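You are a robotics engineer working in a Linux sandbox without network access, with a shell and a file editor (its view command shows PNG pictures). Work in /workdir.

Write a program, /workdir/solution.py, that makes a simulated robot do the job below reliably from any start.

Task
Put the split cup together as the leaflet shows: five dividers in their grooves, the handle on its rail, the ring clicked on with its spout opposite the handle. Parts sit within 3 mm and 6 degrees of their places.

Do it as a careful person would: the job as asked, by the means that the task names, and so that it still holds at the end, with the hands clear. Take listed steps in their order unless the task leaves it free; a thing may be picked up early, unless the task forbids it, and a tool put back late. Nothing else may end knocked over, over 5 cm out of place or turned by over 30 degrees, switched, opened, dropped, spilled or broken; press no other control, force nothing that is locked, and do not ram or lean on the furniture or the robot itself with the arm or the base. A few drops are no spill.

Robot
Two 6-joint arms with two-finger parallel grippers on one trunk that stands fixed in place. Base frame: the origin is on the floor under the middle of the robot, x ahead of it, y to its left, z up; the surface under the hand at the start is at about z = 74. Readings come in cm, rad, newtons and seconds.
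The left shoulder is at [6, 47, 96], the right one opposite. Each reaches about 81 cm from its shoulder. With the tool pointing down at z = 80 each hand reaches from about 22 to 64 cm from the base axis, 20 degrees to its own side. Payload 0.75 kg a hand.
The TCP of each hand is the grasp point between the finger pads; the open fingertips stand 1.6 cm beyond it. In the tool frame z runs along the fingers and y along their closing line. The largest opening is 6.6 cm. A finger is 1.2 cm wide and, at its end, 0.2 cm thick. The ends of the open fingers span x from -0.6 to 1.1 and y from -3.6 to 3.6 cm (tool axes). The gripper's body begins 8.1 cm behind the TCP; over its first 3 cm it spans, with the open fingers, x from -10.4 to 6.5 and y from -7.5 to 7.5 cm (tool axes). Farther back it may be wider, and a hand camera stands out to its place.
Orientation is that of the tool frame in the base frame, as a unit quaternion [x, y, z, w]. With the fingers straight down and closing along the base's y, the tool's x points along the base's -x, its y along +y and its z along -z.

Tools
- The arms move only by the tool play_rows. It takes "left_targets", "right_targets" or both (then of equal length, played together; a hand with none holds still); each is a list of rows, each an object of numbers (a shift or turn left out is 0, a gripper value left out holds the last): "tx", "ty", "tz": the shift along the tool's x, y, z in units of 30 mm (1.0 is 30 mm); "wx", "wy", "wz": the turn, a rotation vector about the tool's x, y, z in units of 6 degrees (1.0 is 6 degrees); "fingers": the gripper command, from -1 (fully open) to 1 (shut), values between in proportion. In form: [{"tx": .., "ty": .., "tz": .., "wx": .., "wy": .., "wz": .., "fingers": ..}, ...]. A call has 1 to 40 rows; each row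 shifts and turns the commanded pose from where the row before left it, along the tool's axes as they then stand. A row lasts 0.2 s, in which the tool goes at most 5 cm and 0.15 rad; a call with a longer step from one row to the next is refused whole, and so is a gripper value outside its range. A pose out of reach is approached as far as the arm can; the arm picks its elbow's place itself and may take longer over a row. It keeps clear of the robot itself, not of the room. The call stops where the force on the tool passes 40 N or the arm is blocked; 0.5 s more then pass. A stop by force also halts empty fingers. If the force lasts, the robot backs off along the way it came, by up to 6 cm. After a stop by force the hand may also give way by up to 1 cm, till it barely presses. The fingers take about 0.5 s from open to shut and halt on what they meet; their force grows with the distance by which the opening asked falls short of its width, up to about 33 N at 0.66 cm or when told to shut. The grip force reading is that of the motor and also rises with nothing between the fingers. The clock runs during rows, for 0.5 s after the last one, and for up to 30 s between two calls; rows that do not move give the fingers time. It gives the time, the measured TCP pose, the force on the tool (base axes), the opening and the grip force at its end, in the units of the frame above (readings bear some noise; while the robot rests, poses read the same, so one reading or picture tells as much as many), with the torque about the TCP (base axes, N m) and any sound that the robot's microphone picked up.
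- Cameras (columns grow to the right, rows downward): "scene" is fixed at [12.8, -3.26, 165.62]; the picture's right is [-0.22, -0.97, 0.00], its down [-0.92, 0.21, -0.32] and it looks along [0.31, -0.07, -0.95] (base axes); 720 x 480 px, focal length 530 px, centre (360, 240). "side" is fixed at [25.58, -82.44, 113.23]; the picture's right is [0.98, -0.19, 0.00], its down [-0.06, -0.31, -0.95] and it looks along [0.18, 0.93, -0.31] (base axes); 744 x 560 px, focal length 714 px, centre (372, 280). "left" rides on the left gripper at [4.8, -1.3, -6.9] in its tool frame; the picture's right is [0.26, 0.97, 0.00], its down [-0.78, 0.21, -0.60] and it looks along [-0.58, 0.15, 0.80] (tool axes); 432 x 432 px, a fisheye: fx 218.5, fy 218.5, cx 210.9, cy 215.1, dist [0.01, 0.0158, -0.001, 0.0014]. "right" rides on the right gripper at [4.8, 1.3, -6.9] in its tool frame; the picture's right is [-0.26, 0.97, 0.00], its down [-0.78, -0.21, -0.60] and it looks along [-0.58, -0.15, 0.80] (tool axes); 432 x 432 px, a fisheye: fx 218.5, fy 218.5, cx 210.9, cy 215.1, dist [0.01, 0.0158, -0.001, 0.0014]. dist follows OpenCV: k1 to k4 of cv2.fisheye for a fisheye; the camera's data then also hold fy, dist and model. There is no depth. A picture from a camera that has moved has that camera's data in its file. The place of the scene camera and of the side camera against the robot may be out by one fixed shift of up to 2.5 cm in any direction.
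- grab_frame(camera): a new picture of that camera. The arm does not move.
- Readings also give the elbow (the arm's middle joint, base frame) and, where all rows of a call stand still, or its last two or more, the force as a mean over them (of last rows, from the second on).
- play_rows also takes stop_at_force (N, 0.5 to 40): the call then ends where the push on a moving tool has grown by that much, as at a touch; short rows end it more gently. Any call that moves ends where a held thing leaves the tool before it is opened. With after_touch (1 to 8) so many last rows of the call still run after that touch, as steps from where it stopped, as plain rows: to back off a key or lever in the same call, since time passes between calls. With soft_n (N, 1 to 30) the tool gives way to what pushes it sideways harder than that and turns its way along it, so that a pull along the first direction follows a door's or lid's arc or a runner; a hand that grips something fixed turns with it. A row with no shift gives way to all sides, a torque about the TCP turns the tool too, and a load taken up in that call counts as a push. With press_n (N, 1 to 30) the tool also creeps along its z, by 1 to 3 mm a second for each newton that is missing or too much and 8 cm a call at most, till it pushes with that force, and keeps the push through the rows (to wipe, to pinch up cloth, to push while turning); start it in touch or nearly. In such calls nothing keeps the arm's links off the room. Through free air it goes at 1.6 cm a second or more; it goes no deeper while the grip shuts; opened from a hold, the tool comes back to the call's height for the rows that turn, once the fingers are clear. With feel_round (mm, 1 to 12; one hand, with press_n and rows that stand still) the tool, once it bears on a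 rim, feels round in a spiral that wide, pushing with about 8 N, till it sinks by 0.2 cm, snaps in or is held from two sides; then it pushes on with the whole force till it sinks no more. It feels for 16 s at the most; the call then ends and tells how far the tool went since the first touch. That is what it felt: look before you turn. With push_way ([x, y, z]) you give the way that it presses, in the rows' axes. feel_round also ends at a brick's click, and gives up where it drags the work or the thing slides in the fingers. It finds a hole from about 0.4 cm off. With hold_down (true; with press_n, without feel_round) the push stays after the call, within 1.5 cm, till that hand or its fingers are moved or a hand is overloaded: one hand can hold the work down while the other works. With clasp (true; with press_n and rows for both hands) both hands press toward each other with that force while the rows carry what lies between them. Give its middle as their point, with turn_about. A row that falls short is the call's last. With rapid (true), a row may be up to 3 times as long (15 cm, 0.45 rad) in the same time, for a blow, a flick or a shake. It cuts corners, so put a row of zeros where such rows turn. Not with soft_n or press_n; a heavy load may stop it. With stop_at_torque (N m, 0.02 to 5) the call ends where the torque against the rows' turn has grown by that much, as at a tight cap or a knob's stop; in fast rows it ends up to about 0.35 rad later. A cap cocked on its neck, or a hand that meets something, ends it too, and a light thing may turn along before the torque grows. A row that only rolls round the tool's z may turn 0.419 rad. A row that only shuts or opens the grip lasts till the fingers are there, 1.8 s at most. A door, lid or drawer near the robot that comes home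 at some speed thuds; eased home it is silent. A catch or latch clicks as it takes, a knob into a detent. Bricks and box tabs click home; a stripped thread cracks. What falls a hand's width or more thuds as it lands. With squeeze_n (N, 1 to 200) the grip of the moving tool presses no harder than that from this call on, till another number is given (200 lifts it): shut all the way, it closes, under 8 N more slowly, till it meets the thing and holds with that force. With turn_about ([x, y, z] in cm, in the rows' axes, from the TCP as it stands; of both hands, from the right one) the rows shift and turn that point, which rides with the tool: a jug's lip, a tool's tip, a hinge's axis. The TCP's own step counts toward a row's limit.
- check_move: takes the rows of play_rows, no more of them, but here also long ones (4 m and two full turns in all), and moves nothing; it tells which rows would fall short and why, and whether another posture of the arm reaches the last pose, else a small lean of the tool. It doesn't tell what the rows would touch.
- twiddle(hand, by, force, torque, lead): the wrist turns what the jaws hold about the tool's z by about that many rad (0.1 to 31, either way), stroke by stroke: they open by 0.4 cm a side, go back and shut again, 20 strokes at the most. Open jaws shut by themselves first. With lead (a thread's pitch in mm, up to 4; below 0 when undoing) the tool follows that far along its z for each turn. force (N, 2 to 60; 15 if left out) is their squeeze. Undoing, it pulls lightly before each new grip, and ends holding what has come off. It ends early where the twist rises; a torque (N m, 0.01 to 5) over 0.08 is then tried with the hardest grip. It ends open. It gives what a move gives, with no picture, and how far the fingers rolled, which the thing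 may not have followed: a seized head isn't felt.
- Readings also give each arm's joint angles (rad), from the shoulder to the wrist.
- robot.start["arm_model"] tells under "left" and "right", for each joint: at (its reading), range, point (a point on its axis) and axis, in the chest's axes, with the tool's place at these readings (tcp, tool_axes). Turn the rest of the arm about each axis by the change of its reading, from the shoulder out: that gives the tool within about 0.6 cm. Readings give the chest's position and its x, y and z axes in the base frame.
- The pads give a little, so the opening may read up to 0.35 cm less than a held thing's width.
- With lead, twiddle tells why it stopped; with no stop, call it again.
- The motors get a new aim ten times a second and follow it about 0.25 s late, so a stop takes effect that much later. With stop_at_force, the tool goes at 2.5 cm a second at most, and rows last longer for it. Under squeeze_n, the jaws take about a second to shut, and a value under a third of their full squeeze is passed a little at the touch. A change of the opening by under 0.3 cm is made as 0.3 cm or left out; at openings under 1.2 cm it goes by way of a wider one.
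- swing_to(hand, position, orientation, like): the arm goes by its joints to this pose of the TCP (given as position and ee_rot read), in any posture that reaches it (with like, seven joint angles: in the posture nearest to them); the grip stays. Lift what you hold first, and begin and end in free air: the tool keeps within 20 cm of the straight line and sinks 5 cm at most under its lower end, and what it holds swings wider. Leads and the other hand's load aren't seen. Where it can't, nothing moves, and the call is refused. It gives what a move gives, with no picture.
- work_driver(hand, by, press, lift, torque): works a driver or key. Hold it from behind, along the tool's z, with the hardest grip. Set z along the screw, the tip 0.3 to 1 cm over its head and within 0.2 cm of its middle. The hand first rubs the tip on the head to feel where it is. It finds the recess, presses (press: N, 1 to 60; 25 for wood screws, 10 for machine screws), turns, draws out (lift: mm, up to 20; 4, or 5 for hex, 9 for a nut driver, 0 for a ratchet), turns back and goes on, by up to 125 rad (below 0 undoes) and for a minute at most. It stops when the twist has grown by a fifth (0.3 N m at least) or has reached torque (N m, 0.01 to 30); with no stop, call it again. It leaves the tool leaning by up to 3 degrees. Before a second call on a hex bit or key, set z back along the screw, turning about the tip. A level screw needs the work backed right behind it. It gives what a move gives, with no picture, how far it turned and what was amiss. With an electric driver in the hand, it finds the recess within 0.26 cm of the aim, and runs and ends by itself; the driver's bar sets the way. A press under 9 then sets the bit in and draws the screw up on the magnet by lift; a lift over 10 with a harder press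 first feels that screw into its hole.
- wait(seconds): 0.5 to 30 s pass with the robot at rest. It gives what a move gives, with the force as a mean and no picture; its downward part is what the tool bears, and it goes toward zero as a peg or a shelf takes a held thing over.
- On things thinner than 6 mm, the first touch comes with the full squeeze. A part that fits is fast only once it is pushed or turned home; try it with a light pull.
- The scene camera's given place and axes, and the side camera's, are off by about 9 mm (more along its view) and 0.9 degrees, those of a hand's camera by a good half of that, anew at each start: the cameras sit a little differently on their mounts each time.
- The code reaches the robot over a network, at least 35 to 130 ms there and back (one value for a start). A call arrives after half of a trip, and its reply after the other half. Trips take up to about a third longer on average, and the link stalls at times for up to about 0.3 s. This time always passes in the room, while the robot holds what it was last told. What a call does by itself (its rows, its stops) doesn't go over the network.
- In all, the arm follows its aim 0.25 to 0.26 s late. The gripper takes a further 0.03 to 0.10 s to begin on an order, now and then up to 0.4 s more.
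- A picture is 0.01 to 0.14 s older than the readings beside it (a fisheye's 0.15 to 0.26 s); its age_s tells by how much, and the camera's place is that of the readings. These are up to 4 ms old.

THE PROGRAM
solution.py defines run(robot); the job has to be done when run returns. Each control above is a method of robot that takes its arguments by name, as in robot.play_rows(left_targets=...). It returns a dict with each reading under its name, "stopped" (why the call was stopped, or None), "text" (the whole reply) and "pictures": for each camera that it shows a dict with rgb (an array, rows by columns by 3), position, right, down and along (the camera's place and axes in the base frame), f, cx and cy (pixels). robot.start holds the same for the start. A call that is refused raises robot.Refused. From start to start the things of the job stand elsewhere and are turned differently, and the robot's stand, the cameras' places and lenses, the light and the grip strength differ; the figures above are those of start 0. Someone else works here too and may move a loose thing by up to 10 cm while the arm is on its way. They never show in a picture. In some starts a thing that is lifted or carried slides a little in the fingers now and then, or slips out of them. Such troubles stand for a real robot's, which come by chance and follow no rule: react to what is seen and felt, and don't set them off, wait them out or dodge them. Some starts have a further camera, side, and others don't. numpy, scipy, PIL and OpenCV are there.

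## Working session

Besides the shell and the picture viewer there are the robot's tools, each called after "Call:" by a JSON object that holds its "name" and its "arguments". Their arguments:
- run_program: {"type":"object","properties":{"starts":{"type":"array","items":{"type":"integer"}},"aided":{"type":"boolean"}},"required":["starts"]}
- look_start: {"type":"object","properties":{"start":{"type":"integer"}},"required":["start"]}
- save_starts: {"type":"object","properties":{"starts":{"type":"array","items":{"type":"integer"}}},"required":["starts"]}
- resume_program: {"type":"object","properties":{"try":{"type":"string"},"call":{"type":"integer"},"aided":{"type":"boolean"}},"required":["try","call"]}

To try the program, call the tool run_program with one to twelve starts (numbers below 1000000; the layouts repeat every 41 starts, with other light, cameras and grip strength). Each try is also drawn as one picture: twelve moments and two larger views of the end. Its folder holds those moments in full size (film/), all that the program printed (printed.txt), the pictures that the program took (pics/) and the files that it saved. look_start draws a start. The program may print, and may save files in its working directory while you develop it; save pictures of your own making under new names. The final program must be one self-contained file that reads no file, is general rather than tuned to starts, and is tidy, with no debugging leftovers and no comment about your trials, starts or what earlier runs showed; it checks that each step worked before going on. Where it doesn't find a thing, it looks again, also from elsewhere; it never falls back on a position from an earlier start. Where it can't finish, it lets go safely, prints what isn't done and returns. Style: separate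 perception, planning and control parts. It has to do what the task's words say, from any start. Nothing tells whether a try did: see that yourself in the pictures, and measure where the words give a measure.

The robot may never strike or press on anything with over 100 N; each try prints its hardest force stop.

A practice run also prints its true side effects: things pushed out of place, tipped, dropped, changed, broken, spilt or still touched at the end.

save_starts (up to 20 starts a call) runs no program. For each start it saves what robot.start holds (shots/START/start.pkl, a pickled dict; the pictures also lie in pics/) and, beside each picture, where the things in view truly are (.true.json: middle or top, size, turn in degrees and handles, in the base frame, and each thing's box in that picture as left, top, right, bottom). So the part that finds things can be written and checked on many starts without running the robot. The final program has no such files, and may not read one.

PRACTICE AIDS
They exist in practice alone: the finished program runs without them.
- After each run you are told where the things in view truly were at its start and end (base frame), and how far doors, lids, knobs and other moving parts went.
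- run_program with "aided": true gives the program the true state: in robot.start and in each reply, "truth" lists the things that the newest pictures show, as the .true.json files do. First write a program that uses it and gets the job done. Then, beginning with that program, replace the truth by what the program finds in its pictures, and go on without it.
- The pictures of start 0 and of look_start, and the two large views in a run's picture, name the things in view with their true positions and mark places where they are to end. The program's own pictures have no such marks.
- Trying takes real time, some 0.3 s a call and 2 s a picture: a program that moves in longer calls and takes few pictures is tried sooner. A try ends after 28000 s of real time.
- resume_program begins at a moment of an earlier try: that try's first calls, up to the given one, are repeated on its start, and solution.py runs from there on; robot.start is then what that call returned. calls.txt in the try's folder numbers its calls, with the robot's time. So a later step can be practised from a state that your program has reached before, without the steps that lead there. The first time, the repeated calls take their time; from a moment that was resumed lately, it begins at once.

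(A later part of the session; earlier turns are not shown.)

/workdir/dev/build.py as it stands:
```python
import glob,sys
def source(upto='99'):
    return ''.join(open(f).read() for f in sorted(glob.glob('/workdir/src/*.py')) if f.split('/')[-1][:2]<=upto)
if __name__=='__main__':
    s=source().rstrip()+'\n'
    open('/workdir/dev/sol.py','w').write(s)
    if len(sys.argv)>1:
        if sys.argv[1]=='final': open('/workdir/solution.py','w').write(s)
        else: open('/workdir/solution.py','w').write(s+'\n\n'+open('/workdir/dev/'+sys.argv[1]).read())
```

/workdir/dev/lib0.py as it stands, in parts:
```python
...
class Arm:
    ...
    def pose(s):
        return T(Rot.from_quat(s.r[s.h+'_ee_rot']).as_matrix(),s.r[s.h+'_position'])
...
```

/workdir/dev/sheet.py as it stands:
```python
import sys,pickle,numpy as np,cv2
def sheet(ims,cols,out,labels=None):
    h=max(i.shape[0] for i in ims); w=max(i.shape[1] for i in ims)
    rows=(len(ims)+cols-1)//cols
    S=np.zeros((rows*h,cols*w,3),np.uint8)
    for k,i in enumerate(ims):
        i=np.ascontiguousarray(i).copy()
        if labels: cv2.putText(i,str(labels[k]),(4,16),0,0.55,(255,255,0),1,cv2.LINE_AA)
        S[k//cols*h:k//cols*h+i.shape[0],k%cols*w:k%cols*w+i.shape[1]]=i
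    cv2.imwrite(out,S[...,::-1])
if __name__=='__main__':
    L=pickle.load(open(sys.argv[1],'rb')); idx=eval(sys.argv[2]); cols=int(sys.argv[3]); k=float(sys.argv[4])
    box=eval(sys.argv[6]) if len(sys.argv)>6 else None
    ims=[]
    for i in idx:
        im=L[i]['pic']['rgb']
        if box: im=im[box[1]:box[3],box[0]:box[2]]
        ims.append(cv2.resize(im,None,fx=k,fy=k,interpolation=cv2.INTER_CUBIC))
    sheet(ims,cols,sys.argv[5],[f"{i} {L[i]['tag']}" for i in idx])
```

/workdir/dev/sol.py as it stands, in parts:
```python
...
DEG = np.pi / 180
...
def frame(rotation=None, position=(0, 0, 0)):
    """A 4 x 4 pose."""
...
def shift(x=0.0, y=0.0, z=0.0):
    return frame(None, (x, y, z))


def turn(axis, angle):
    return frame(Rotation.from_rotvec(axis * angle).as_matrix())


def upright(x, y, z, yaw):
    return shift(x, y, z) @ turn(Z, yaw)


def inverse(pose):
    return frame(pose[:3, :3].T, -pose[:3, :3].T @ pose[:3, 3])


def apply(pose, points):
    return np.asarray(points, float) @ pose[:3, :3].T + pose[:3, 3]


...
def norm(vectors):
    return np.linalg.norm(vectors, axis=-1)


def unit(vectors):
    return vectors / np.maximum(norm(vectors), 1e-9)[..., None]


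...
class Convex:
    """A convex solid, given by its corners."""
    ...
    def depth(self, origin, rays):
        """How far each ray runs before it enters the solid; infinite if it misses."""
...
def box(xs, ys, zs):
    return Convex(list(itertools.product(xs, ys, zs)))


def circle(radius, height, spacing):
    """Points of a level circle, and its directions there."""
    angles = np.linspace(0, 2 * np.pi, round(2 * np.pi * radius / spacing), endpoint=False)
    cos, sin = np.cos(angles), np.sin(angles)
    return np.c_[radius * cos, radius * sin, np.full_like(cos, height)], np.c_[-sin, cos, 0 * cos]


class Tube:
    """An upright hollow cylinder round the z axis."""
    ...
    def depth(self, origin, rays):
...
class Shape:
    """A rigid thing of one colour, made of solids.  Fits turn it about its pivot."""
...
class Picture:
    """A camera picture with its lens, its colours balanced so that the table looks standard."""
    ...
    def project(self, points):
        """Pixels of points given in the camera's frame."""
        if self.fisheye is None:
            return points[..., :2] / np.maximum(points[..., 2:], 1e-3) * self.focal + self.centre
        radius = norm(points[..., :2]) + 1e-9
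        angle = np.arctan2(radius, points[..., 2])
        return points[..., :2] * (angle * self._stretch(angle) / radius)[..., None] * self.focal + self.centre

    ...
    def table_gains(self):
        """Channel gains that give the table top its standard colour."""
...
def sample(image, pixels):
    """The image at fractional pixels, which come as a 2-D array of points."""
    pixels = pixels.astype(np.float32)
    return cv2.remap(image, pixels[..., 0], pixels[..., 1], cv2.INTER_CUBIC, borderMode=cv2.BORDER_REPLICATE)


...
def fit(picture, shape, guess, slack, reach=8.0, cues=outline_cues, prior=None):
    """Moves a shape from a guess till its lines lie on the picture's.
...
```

View /workdir/view/ring.png

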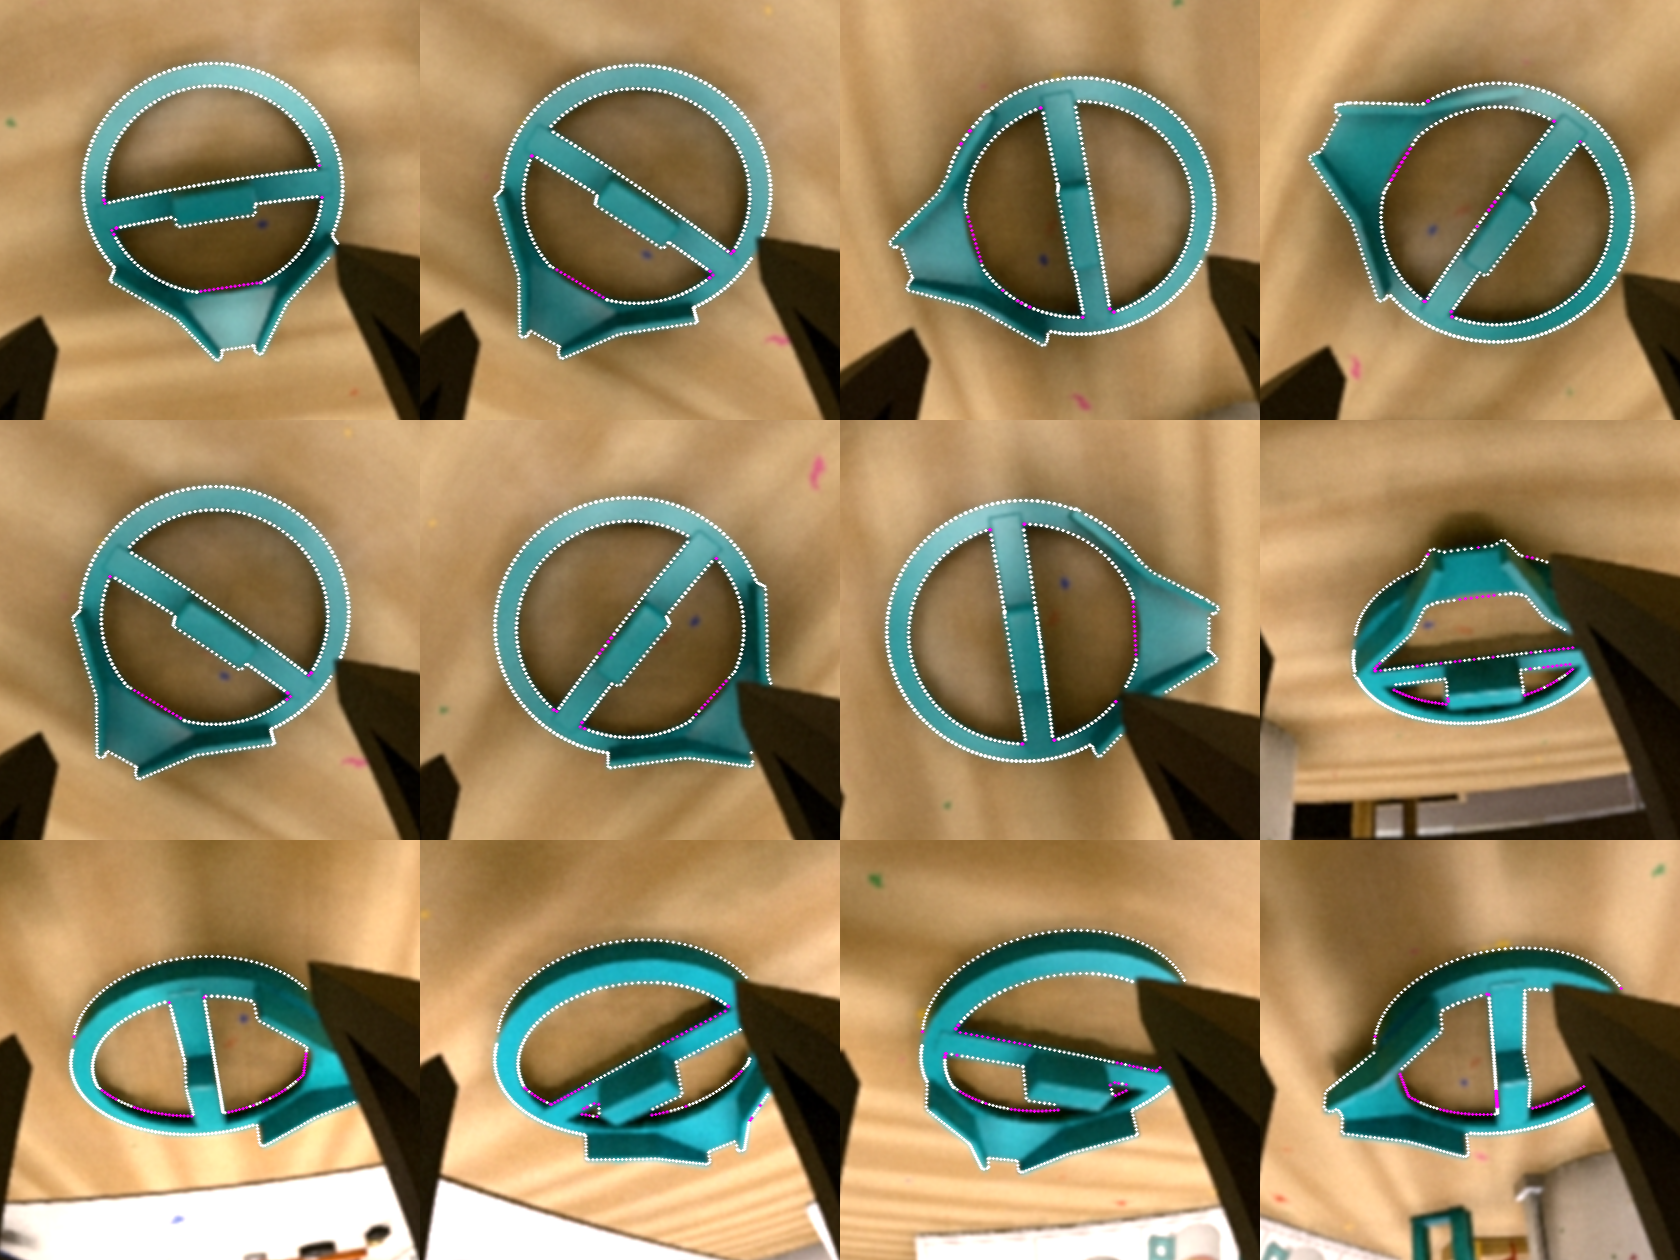

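View /workdir/view/handle.png

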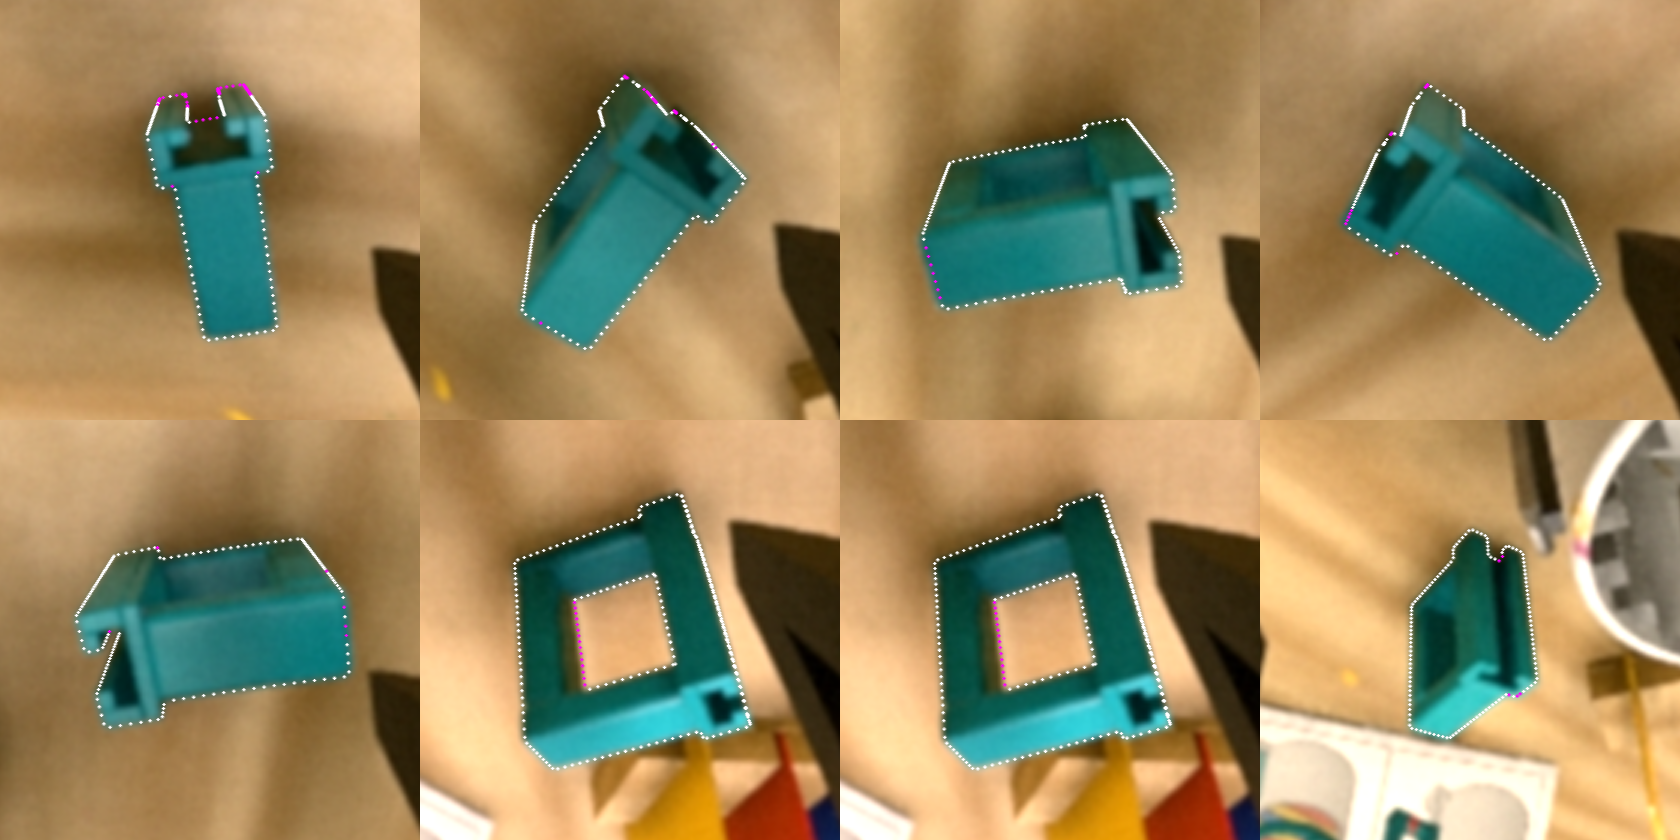

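```bash
cd /workdir/dev; cat > ../src/10_models.py <<'E'
# ======================================================================================
# Shapes of the parts and of the hand
# ======================================================================================

TABLE = 74.0
CUP_RADIUS, CUP_BORE, CUP_HEIGHT, CUP_FLOOR = 5.1, 4.85, 8.5, 0.3
DIVIDER_HEIGHT, DIVIDER_THICKNESS = 7.9, 0.22
DIVIDER_WIDTH = {"blue": 9.5, "yellow": 8.8, "red": 6.6}
GROOVE_OFFSET = {"blue": 0.0, "yellow": 1.72, "red": 3.33}
RIB_END = {"blue": 4.08, "yellow": 3.72, "red": 2.68}
GROOVES = [("blue", 0), ("yellow", 1), ("yellow", -1), ("red", 1), ("red", -1)]    # in the leaflet's order
RACK_PITCH, RACK_FLOOR, RACK_HEIGHT = 4.2, 0.6, 2.2
RACK_SLOTS = [("blue", 0), ("yellow", 2), ("yellow", -2), ("red", 1), ("red", -1)]
HANDLE_HEIGHT, RAIL_TOP = 5.8, 7.3
RING_SKIRT, RING_TOP = 1.05, 2.7
HANDLE_SEAT = shift(7.7, 0, 1.2)                    # places in the cup, whose x axis points to its rail
RING_SEAT = shift(0, 0, CUP_HEIGHT - 0.85)
BOTH = (1, -1)


def divider_seat(colour, side):
    return shift(0, side * GROOVE_OFFSET[colour], CUP_FLOOR)


def make_divider(colour):
    half = DIVIDER_WIDTH[colour] / 2
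    plate = box((-half, half), (-DIVIDER_THICKNESS / 2, DIVIDER_THICKNESS / 2), (0, DIVIDER_HEIGHT))
    return Shape(colour, [plate], (0, 0, DIVIDER_HEIGHT / 2))


def make_rail():
    return [box((5.0, 6.4), (-1.2, 1.2), (0, 1.2)), box((5.0, 5.65), (-0.4, 0.4), (1.2, 7.0)),
            box((5.65, 5.95), (-0.75, 0.75), (1.2, RAIL_TOP))]


def make_cup():
    solids = [Tube(CUP_BORE, CUP_RADIUS, 0, CUP_HEIGHT), Tube(0, CUP_BORE, 0, CUP_FLOOR)] + make_rail()
    for (colour, side), end in itertools.product(GROOVES, BOTH):
        y = side * GROOVE_OFFSET[colour]
        solids.append(box((end * RIB_END[colour], end * DIVIDER_WIDTH[colour] / 2), (y - 0.45, y + 0.45), (0, 7.8)))
    return Shape("white", solids, (0, 0, CUP_HEIGHT), spacing=2.0)


def make_handle():
    tall, loop = (0, HANDLE_HEIGHT), (-0.86, 0.86)
    solids = [box((-1.65, -1.32), (-1.2, 1.2), tall), box((1.4, 2.48), loop, (0, 5.77)),
              box((-1.32, 1.4), loop, (0, 0.6)), box((-1.32, 1.4), loop, (4.87, 5.77))]
    for side in BOTH:
        solids += [box((-2.5, -1.65), (0.82 * side, 1.2 * side), tall),
                   box((-2.5, -2.16), (0.46 * side, 0.82 * side), tall)]
    return Shape("teal", solids, (0, 0, HANDLE_HEIGHT / 2), spacing=0.2)


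def make_ring():
    top = RING_SKIRT
    solids = [Tube(5.2, 5.45, 0, top - 0.05), Tube(4.565, 5.45, top - 0.05, top),
              box((-0.59, 0.59), (-5, 5), (top - 0.05, top + 0.02)), box((-0.54, 0.54), (-1.53, 1.53), (top, 2.67)),
              Convex([(x, y * side, z - sink) for x, y, z in ((-7.18, 1.1, 1.83), (-4.6, 2.4, top))
                      for side in BOTH for sink in (0, 0.2)])]
    posts = [(-2.39, 4.83, top), (-4.77, 2.44, top), (-7.35, 1.05, 1.6)]
    for side, wall in itertools.product(BOTH, (posts[:2], posts[1:])):
        solids.append(Convex([(x + 0.2 * inner, (y - 0.27 * inner) * side, z)
                              for x, y, foot in wall for z in (foot, 2.42) for inner in (0, 1)]))
    return Shape("teal", solids, (0, 0, top))


def make_fingers(gap):
    """Both fingers in the tool's frame; only the lines of their tips are used for fitting."""
    def solid(profile, side, thickness):
        return Convex([(x, side * (gap / 2 + 0.099 * (1.59 - z) + outer * thickness(z)), z)
                       for x, z in profile for outer in (0, 1)])

    wedge = [(0.92, 1.59), (-0.08, 1.59), (-2.71, -5.7), (2.37, -5.7)]
    knuckle = circle(0.87, 0, 0.55)[0][:, :2] + (1.97, -5.05)
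    root = [(2.3, -5.7), (-2.0, -5.7), (-2.0, -8.1), (2.3, -8.1)]
    solids = [solid(wedge, side, lambda z: 0.135 + 0.316 * (1.59 - z)) for side in BOTH]
    solids += [solid(profile, side, lambda z: 1.9) for profile in (knuckle, root) for side in BOTH]
    fingers = Shape("black", solids, (4.79, 0, -6.94), spacing=0.15)
    tips = fingers.points[:, 2] > -4.0
    fingers.points, fingers.tangents = fingers.points[tips], fingers.tangents[tips]
    return fingers


CUP, HANDLE, RING = make_cup(), make_handle(), make_ring()
RAIL = Shape("white", make_rail())
RACK = Shape("wood", [box((-3, 3), (-10.5, 10.5), (0, RACK_HEIGHT))], spacing=2.0)
DIVIDERS = {colour: make_divider(colour) for colour in DIVIDER_WIDTH}


E
python3 build.py; python3 sheet.py ../runs/008_start0/log.pkl "[30,31,32,34,35,37]" 3 1.35 ../view/a.png
python3 - <<'E'
import pickle,cv2
from sheet import sheet
ims=[]
for st in (0,3,5,16):
    h,L,d,t=pickle.load(open(f'../runs/006_start{st}/log.pkl','rb')); print(len(L),[l['tag'] for l in L][:30] if st==0 else '')
    ims+=[L[i]['pic']['rgb'] for i in (0,3,6,9)]
sheet(ims,4,'../view/b.png')
E
```

```text
12 [(0, 0, 0, (0, 0, 90)), (0, -20, 0, (-3, 0, 90)), (0, -25, 0, (-8, 0, 94)), (0, 0, 0, (-6, 0, 90)), (0, 0, 20, (-4, 6, 90)), (0, 0, -20, (-4, -6, 90)), (70, 0, 0, (-3, 0, 88)), (70, 0, -20, (-5, 0, 92)), (130, 0, 0, (-2, 0, 88)), (130, 15, 0, (-5, 0, 88)), (0, -30, 0, (-12, 0, 90)), (0, -10, 0, (-2, 0, 98))]
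12 
12 
12 
```

View /workdir/view/a.png

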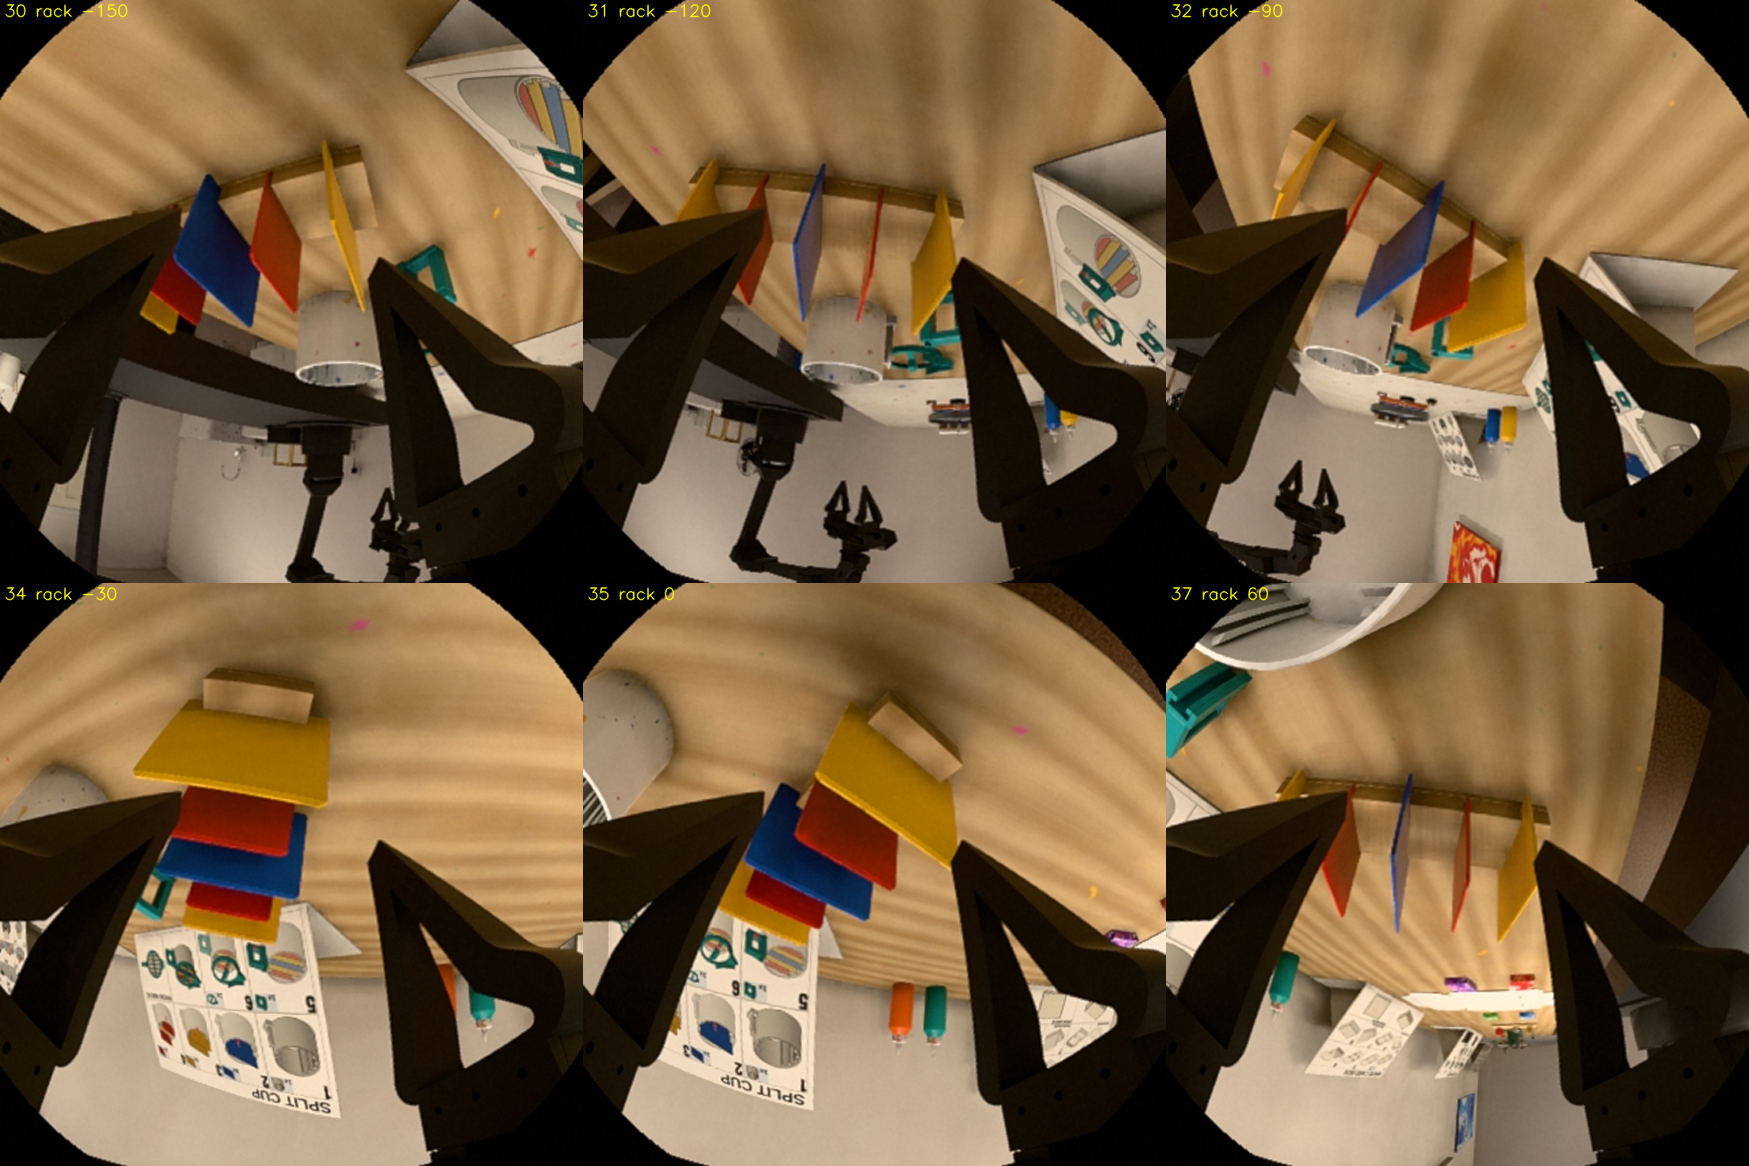

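View /workdir/view/b.png

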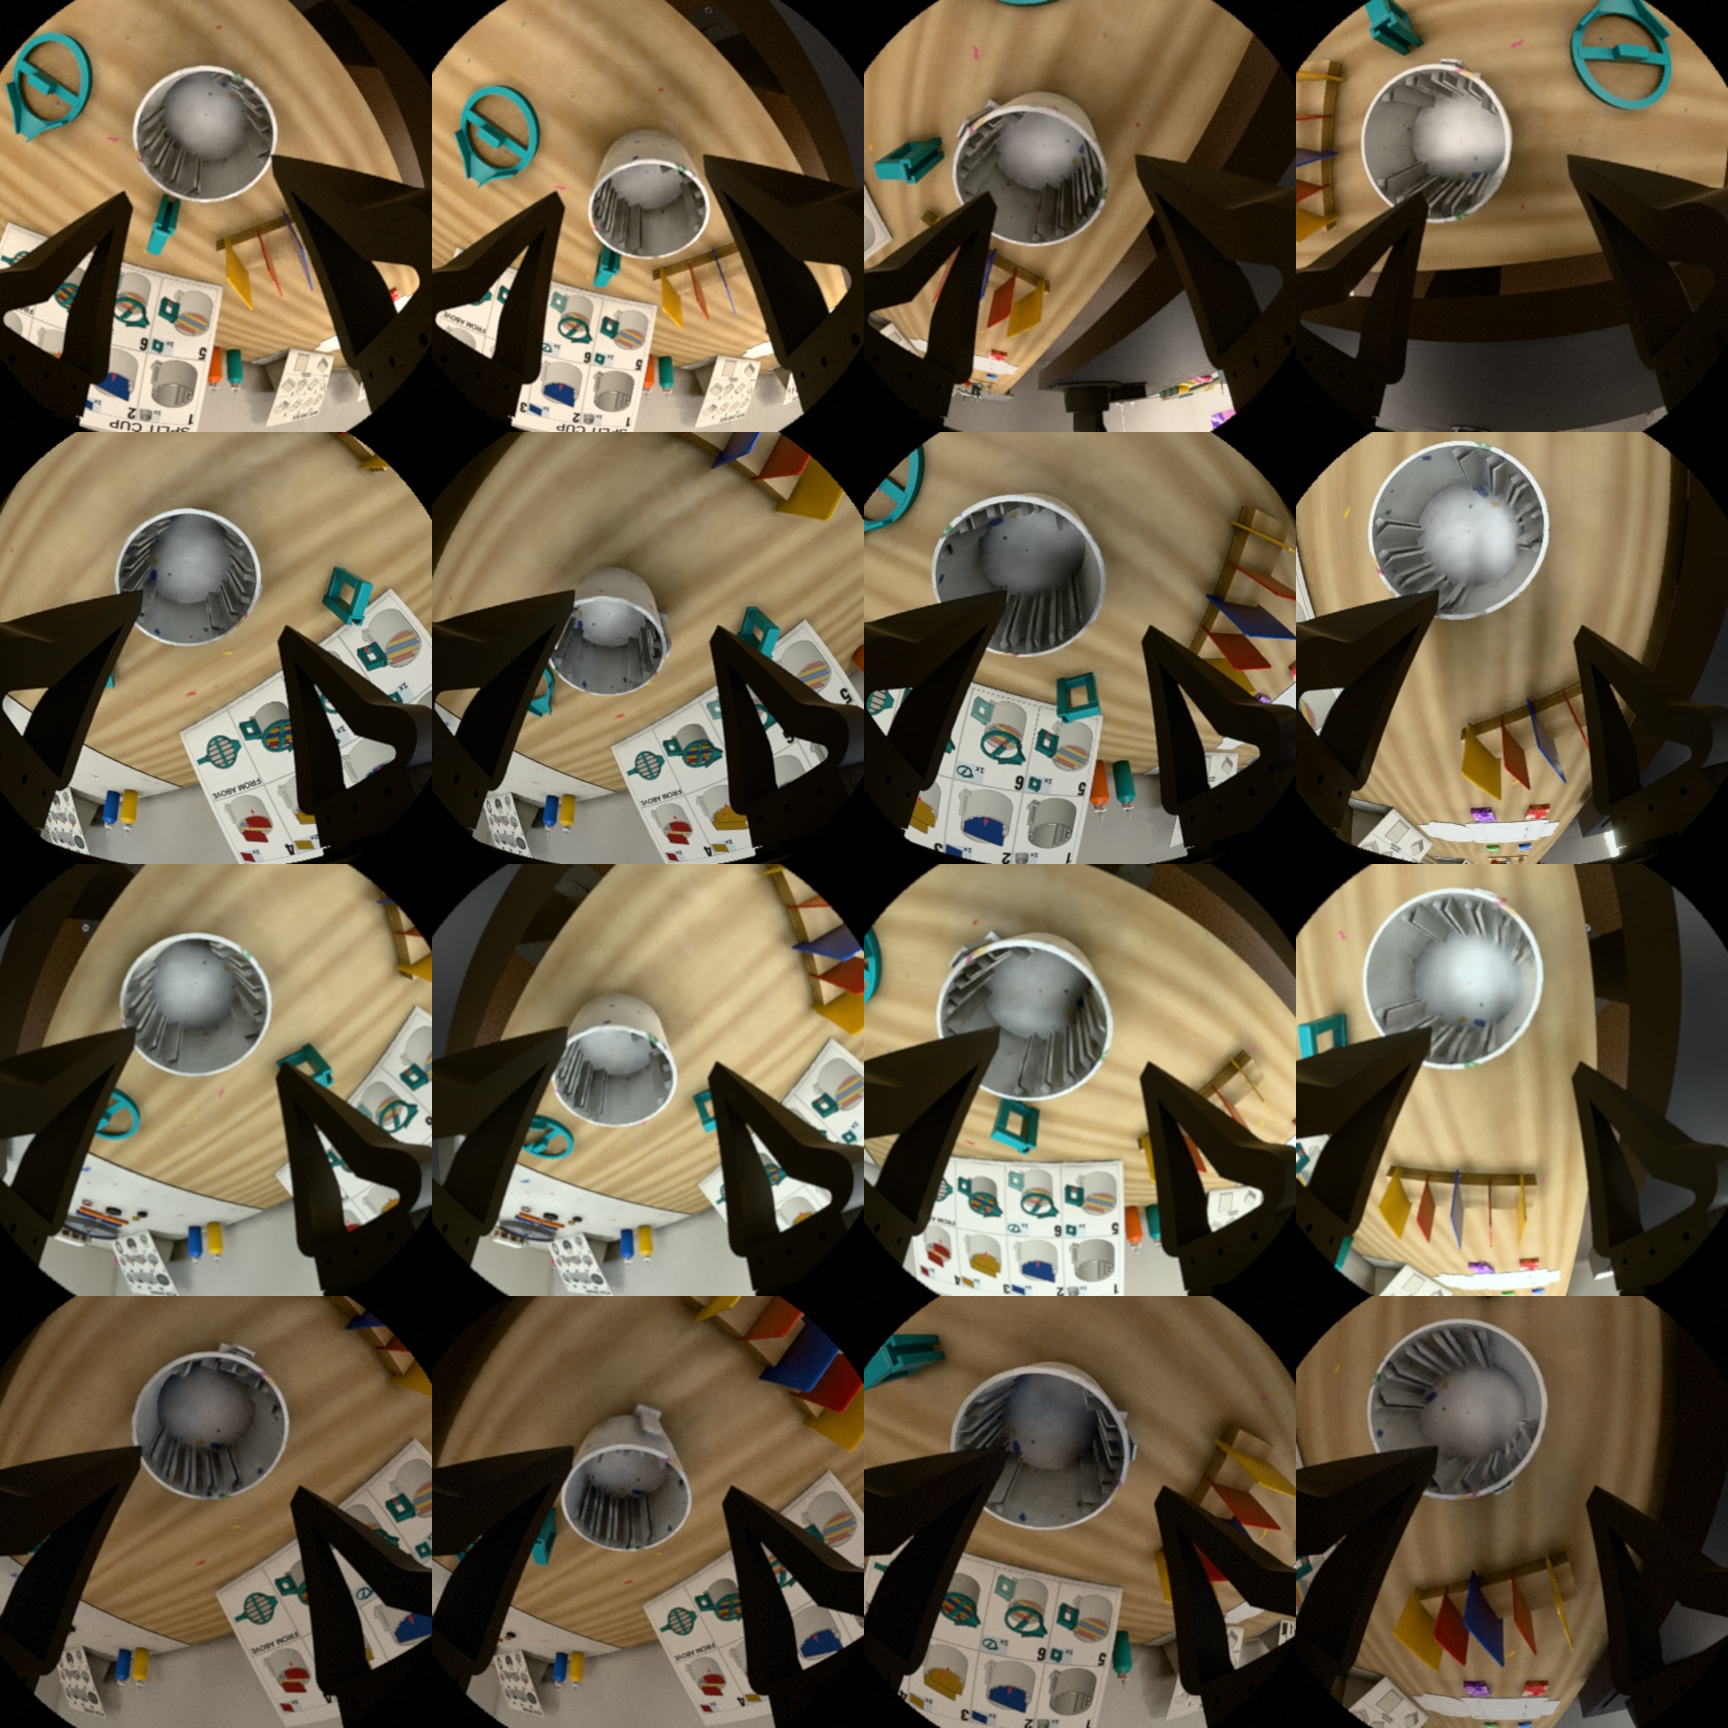

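```bash
cd /workdir/dev; cat > ../src/30_kinematics.py <<'E'
# ======================================================================================
# Arm model and estimation
# ======================================================================================

SIDE = {"left": -1, "right": 1}
UPPER_ARM, FOREARM, HAND_LENGTH = np.array([6.0, 0, 30.0]), 30.0, 19.97
JOINT_LOW = np.array([-3.054, -1.815, 0.035, -3.054, -1.833, -3.054])
JOINT_HIGH = np.array([3.054, 1.222, 3.107, 3.054, 2.199, 3.054])
POINTING_DOWN = frame(np.diag([-1.0, 1, -1]))


def shoulder(hand):
    return np.array([6.0, -47.0 * SIDE[hand], 96.0])


def links(hand, joints):
    """The frames after each joint, and last the tool's."""
    side = SIDE[hand]
    axes = (side * Z, Y, Y, side * Z, Y, side * Z)
    arms = (shoulder(hand), (0, 0, 0), UPPER_ARM, FOREARM * Z, (0, 0, 0), (0, 0, 0))
    frames = [np.eye(4)]
    for rotation, arm in zip(Rotation.from_rotvec(np.array(axes) * joints[:, None]).as_matrix(), arms):
        frames.append(frames[-1] @ frame(rotation, arm))
    return frames[1:] + [frames[-1] @ shift(z=HAND_LENGTH)]


def tool_pose(hand, joints):
    return links(hand, joints)[-1]


def joints_for(hand, pose):
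    """Joint angles, elbow up, for a pose of the tool; a pose too far off gives a straight elbow."""
    side, upper = SIDE[hand], norm(UPPER_ARM)
    wrist = pose[:3, 3] - HAND_LENGTH * pose[:3, 2] - shoulder(hand)
    kink = np.arctan2(UPPER_ARM[0], UPPER_ARM[2])
    bend = np.arccos(np.clip((wrist @ wrist - upper ** 2 - FOREARM ** 2) / (2 * upper * FOREARM), -1, 1))
    azimuth = np.arctan2(wrist[1], wrist[0])
    lift = np.arctan2(norm(wrist[:2]), wrist[2]) - np.arctan2(FOREARM * np.sin(bend), upper + FOREARM * np.cos(bend))
    rest = (turn(Z, azimuth) @ turn(Y, lift + bend))[:3, :3].T @ pose[:3, :3]
    return np.array([side * azimuth, lift - kink, bend + kink, side * np.arctan2(rest[1, 2], rest[0, 2]),
                     np.arccos(np.clip(rest[2, 2], -1, 1)), side * np.arctan2(rest[2, 1], -rest[2, 0])])


def nominal_mount(hand):
    """The hand camera's place in the tool's frame."""
    side = SIDE[hand]
    axes = np.array([[-0.2565 * side, 0.9665, 0], [-0.776, -0.206 * side, -0.596], [-0.5768, -0.153 * side, 0.8024]])
    return frame(Rotation.from_matrix(axes.T).as_matrix(), (4.79, 1.27 * side, -6.94))


E
python3 build.py
cat > data0.py <<'E'
"""cup views with calibrated mounts"""
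import pickle,numpy as np
from sol import *
def pose_of(t):
    n=t['name']; c=np.array(t['centre'],float); off={'split cup':-.62,'spout ring':.95}.get(n,0)
    return upright(c[0],c[1],c[2]-t['size'][2]/2 if 'divider' in n and 'rack' not in n else 74,t['yaw']*DEG)@shift(off)
OPEN=make_fingers(6.6)
def calib(h,ls):
    M=nominal_mount(h); fs=[]
    for l in ls:
        p=Picture(l['pic'],l['pose']@M); p=Picture(l['pic'],p.pose,p.table_gains()); fs.append(fit(p,OPEN,inverse(M),[.5,.5,.5,.01,.01,.01],reach=28))
    return inverse(max(fs,key=lambda f:f.support).pose)
def views(h,L,M):
    out=[]
    for l in L:
        p=Picture(l['pic'],l['pose']@M); p=Picture(l['pic'],p.pose,p.table_gains()); p.blockers=[(make_fingers(l['r'][h+'_finger_gap']) if l['r'][h+'_finger_gap']<6.5 else OPEN,inverse(M))]; p.read=l['pose']; out.append(p)
    return out
def sets():
    for st in (0,3,5,16):
        h,L,d,tr=pickle.load(open(f'../runs/006_start{st}/log.pkl','rb')); M=calib(h,L[:4])
        yield st,h,M,views(h,L,M),pose_of(tr['split cup']),pickle.load(open(f'cm{st}.pkl','rb'))
E
cat > g1.py <<'E'
from data0 import *; import sheet,geo
ims=[]
for st,h,M,V,W,O in sets():
    row=[]
    for i in (0,3,6,8,9,11):
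        p=V[i]; P=O[i][0]
        # strip: rib-end surface unrolled by y
        y=np.arange(-4.2,4.2,.03); z=np.arange(8.5,0,-.06); xe=np.interp(abs(y),[0,.5,1.22,2.22,2.83,4.2],[4.08,4.08,3.72,3.72,2.68,2.68]); out=[]
        for e in (1,-1):
            G=np.stack(np.broadcast_arrays(e*xe[None],y[None],z[:,None]),-1); C=apply(P,G); im=sample(p.rgb,p.project(C)); vis=CUP.depth(P,unit(C))>norm(C)-.15
            im=np.clip((im/np.percentile(im[vis],95) if vis.sum()>500 else im/255)*255,0,255)*vis[...,None]; im=im.astype(np.uint8)
            for g in (0,1.72,-1.72,3.33,-3.33): im[:8,int((g+4.2)/.03)]=(255,0,0)
            out.append(im)
        ims.append(np.vstack(out))
sheet.sheet(ims,6,'../view/a.png')
E
python3 g1.py
```

```text
(no output)
```

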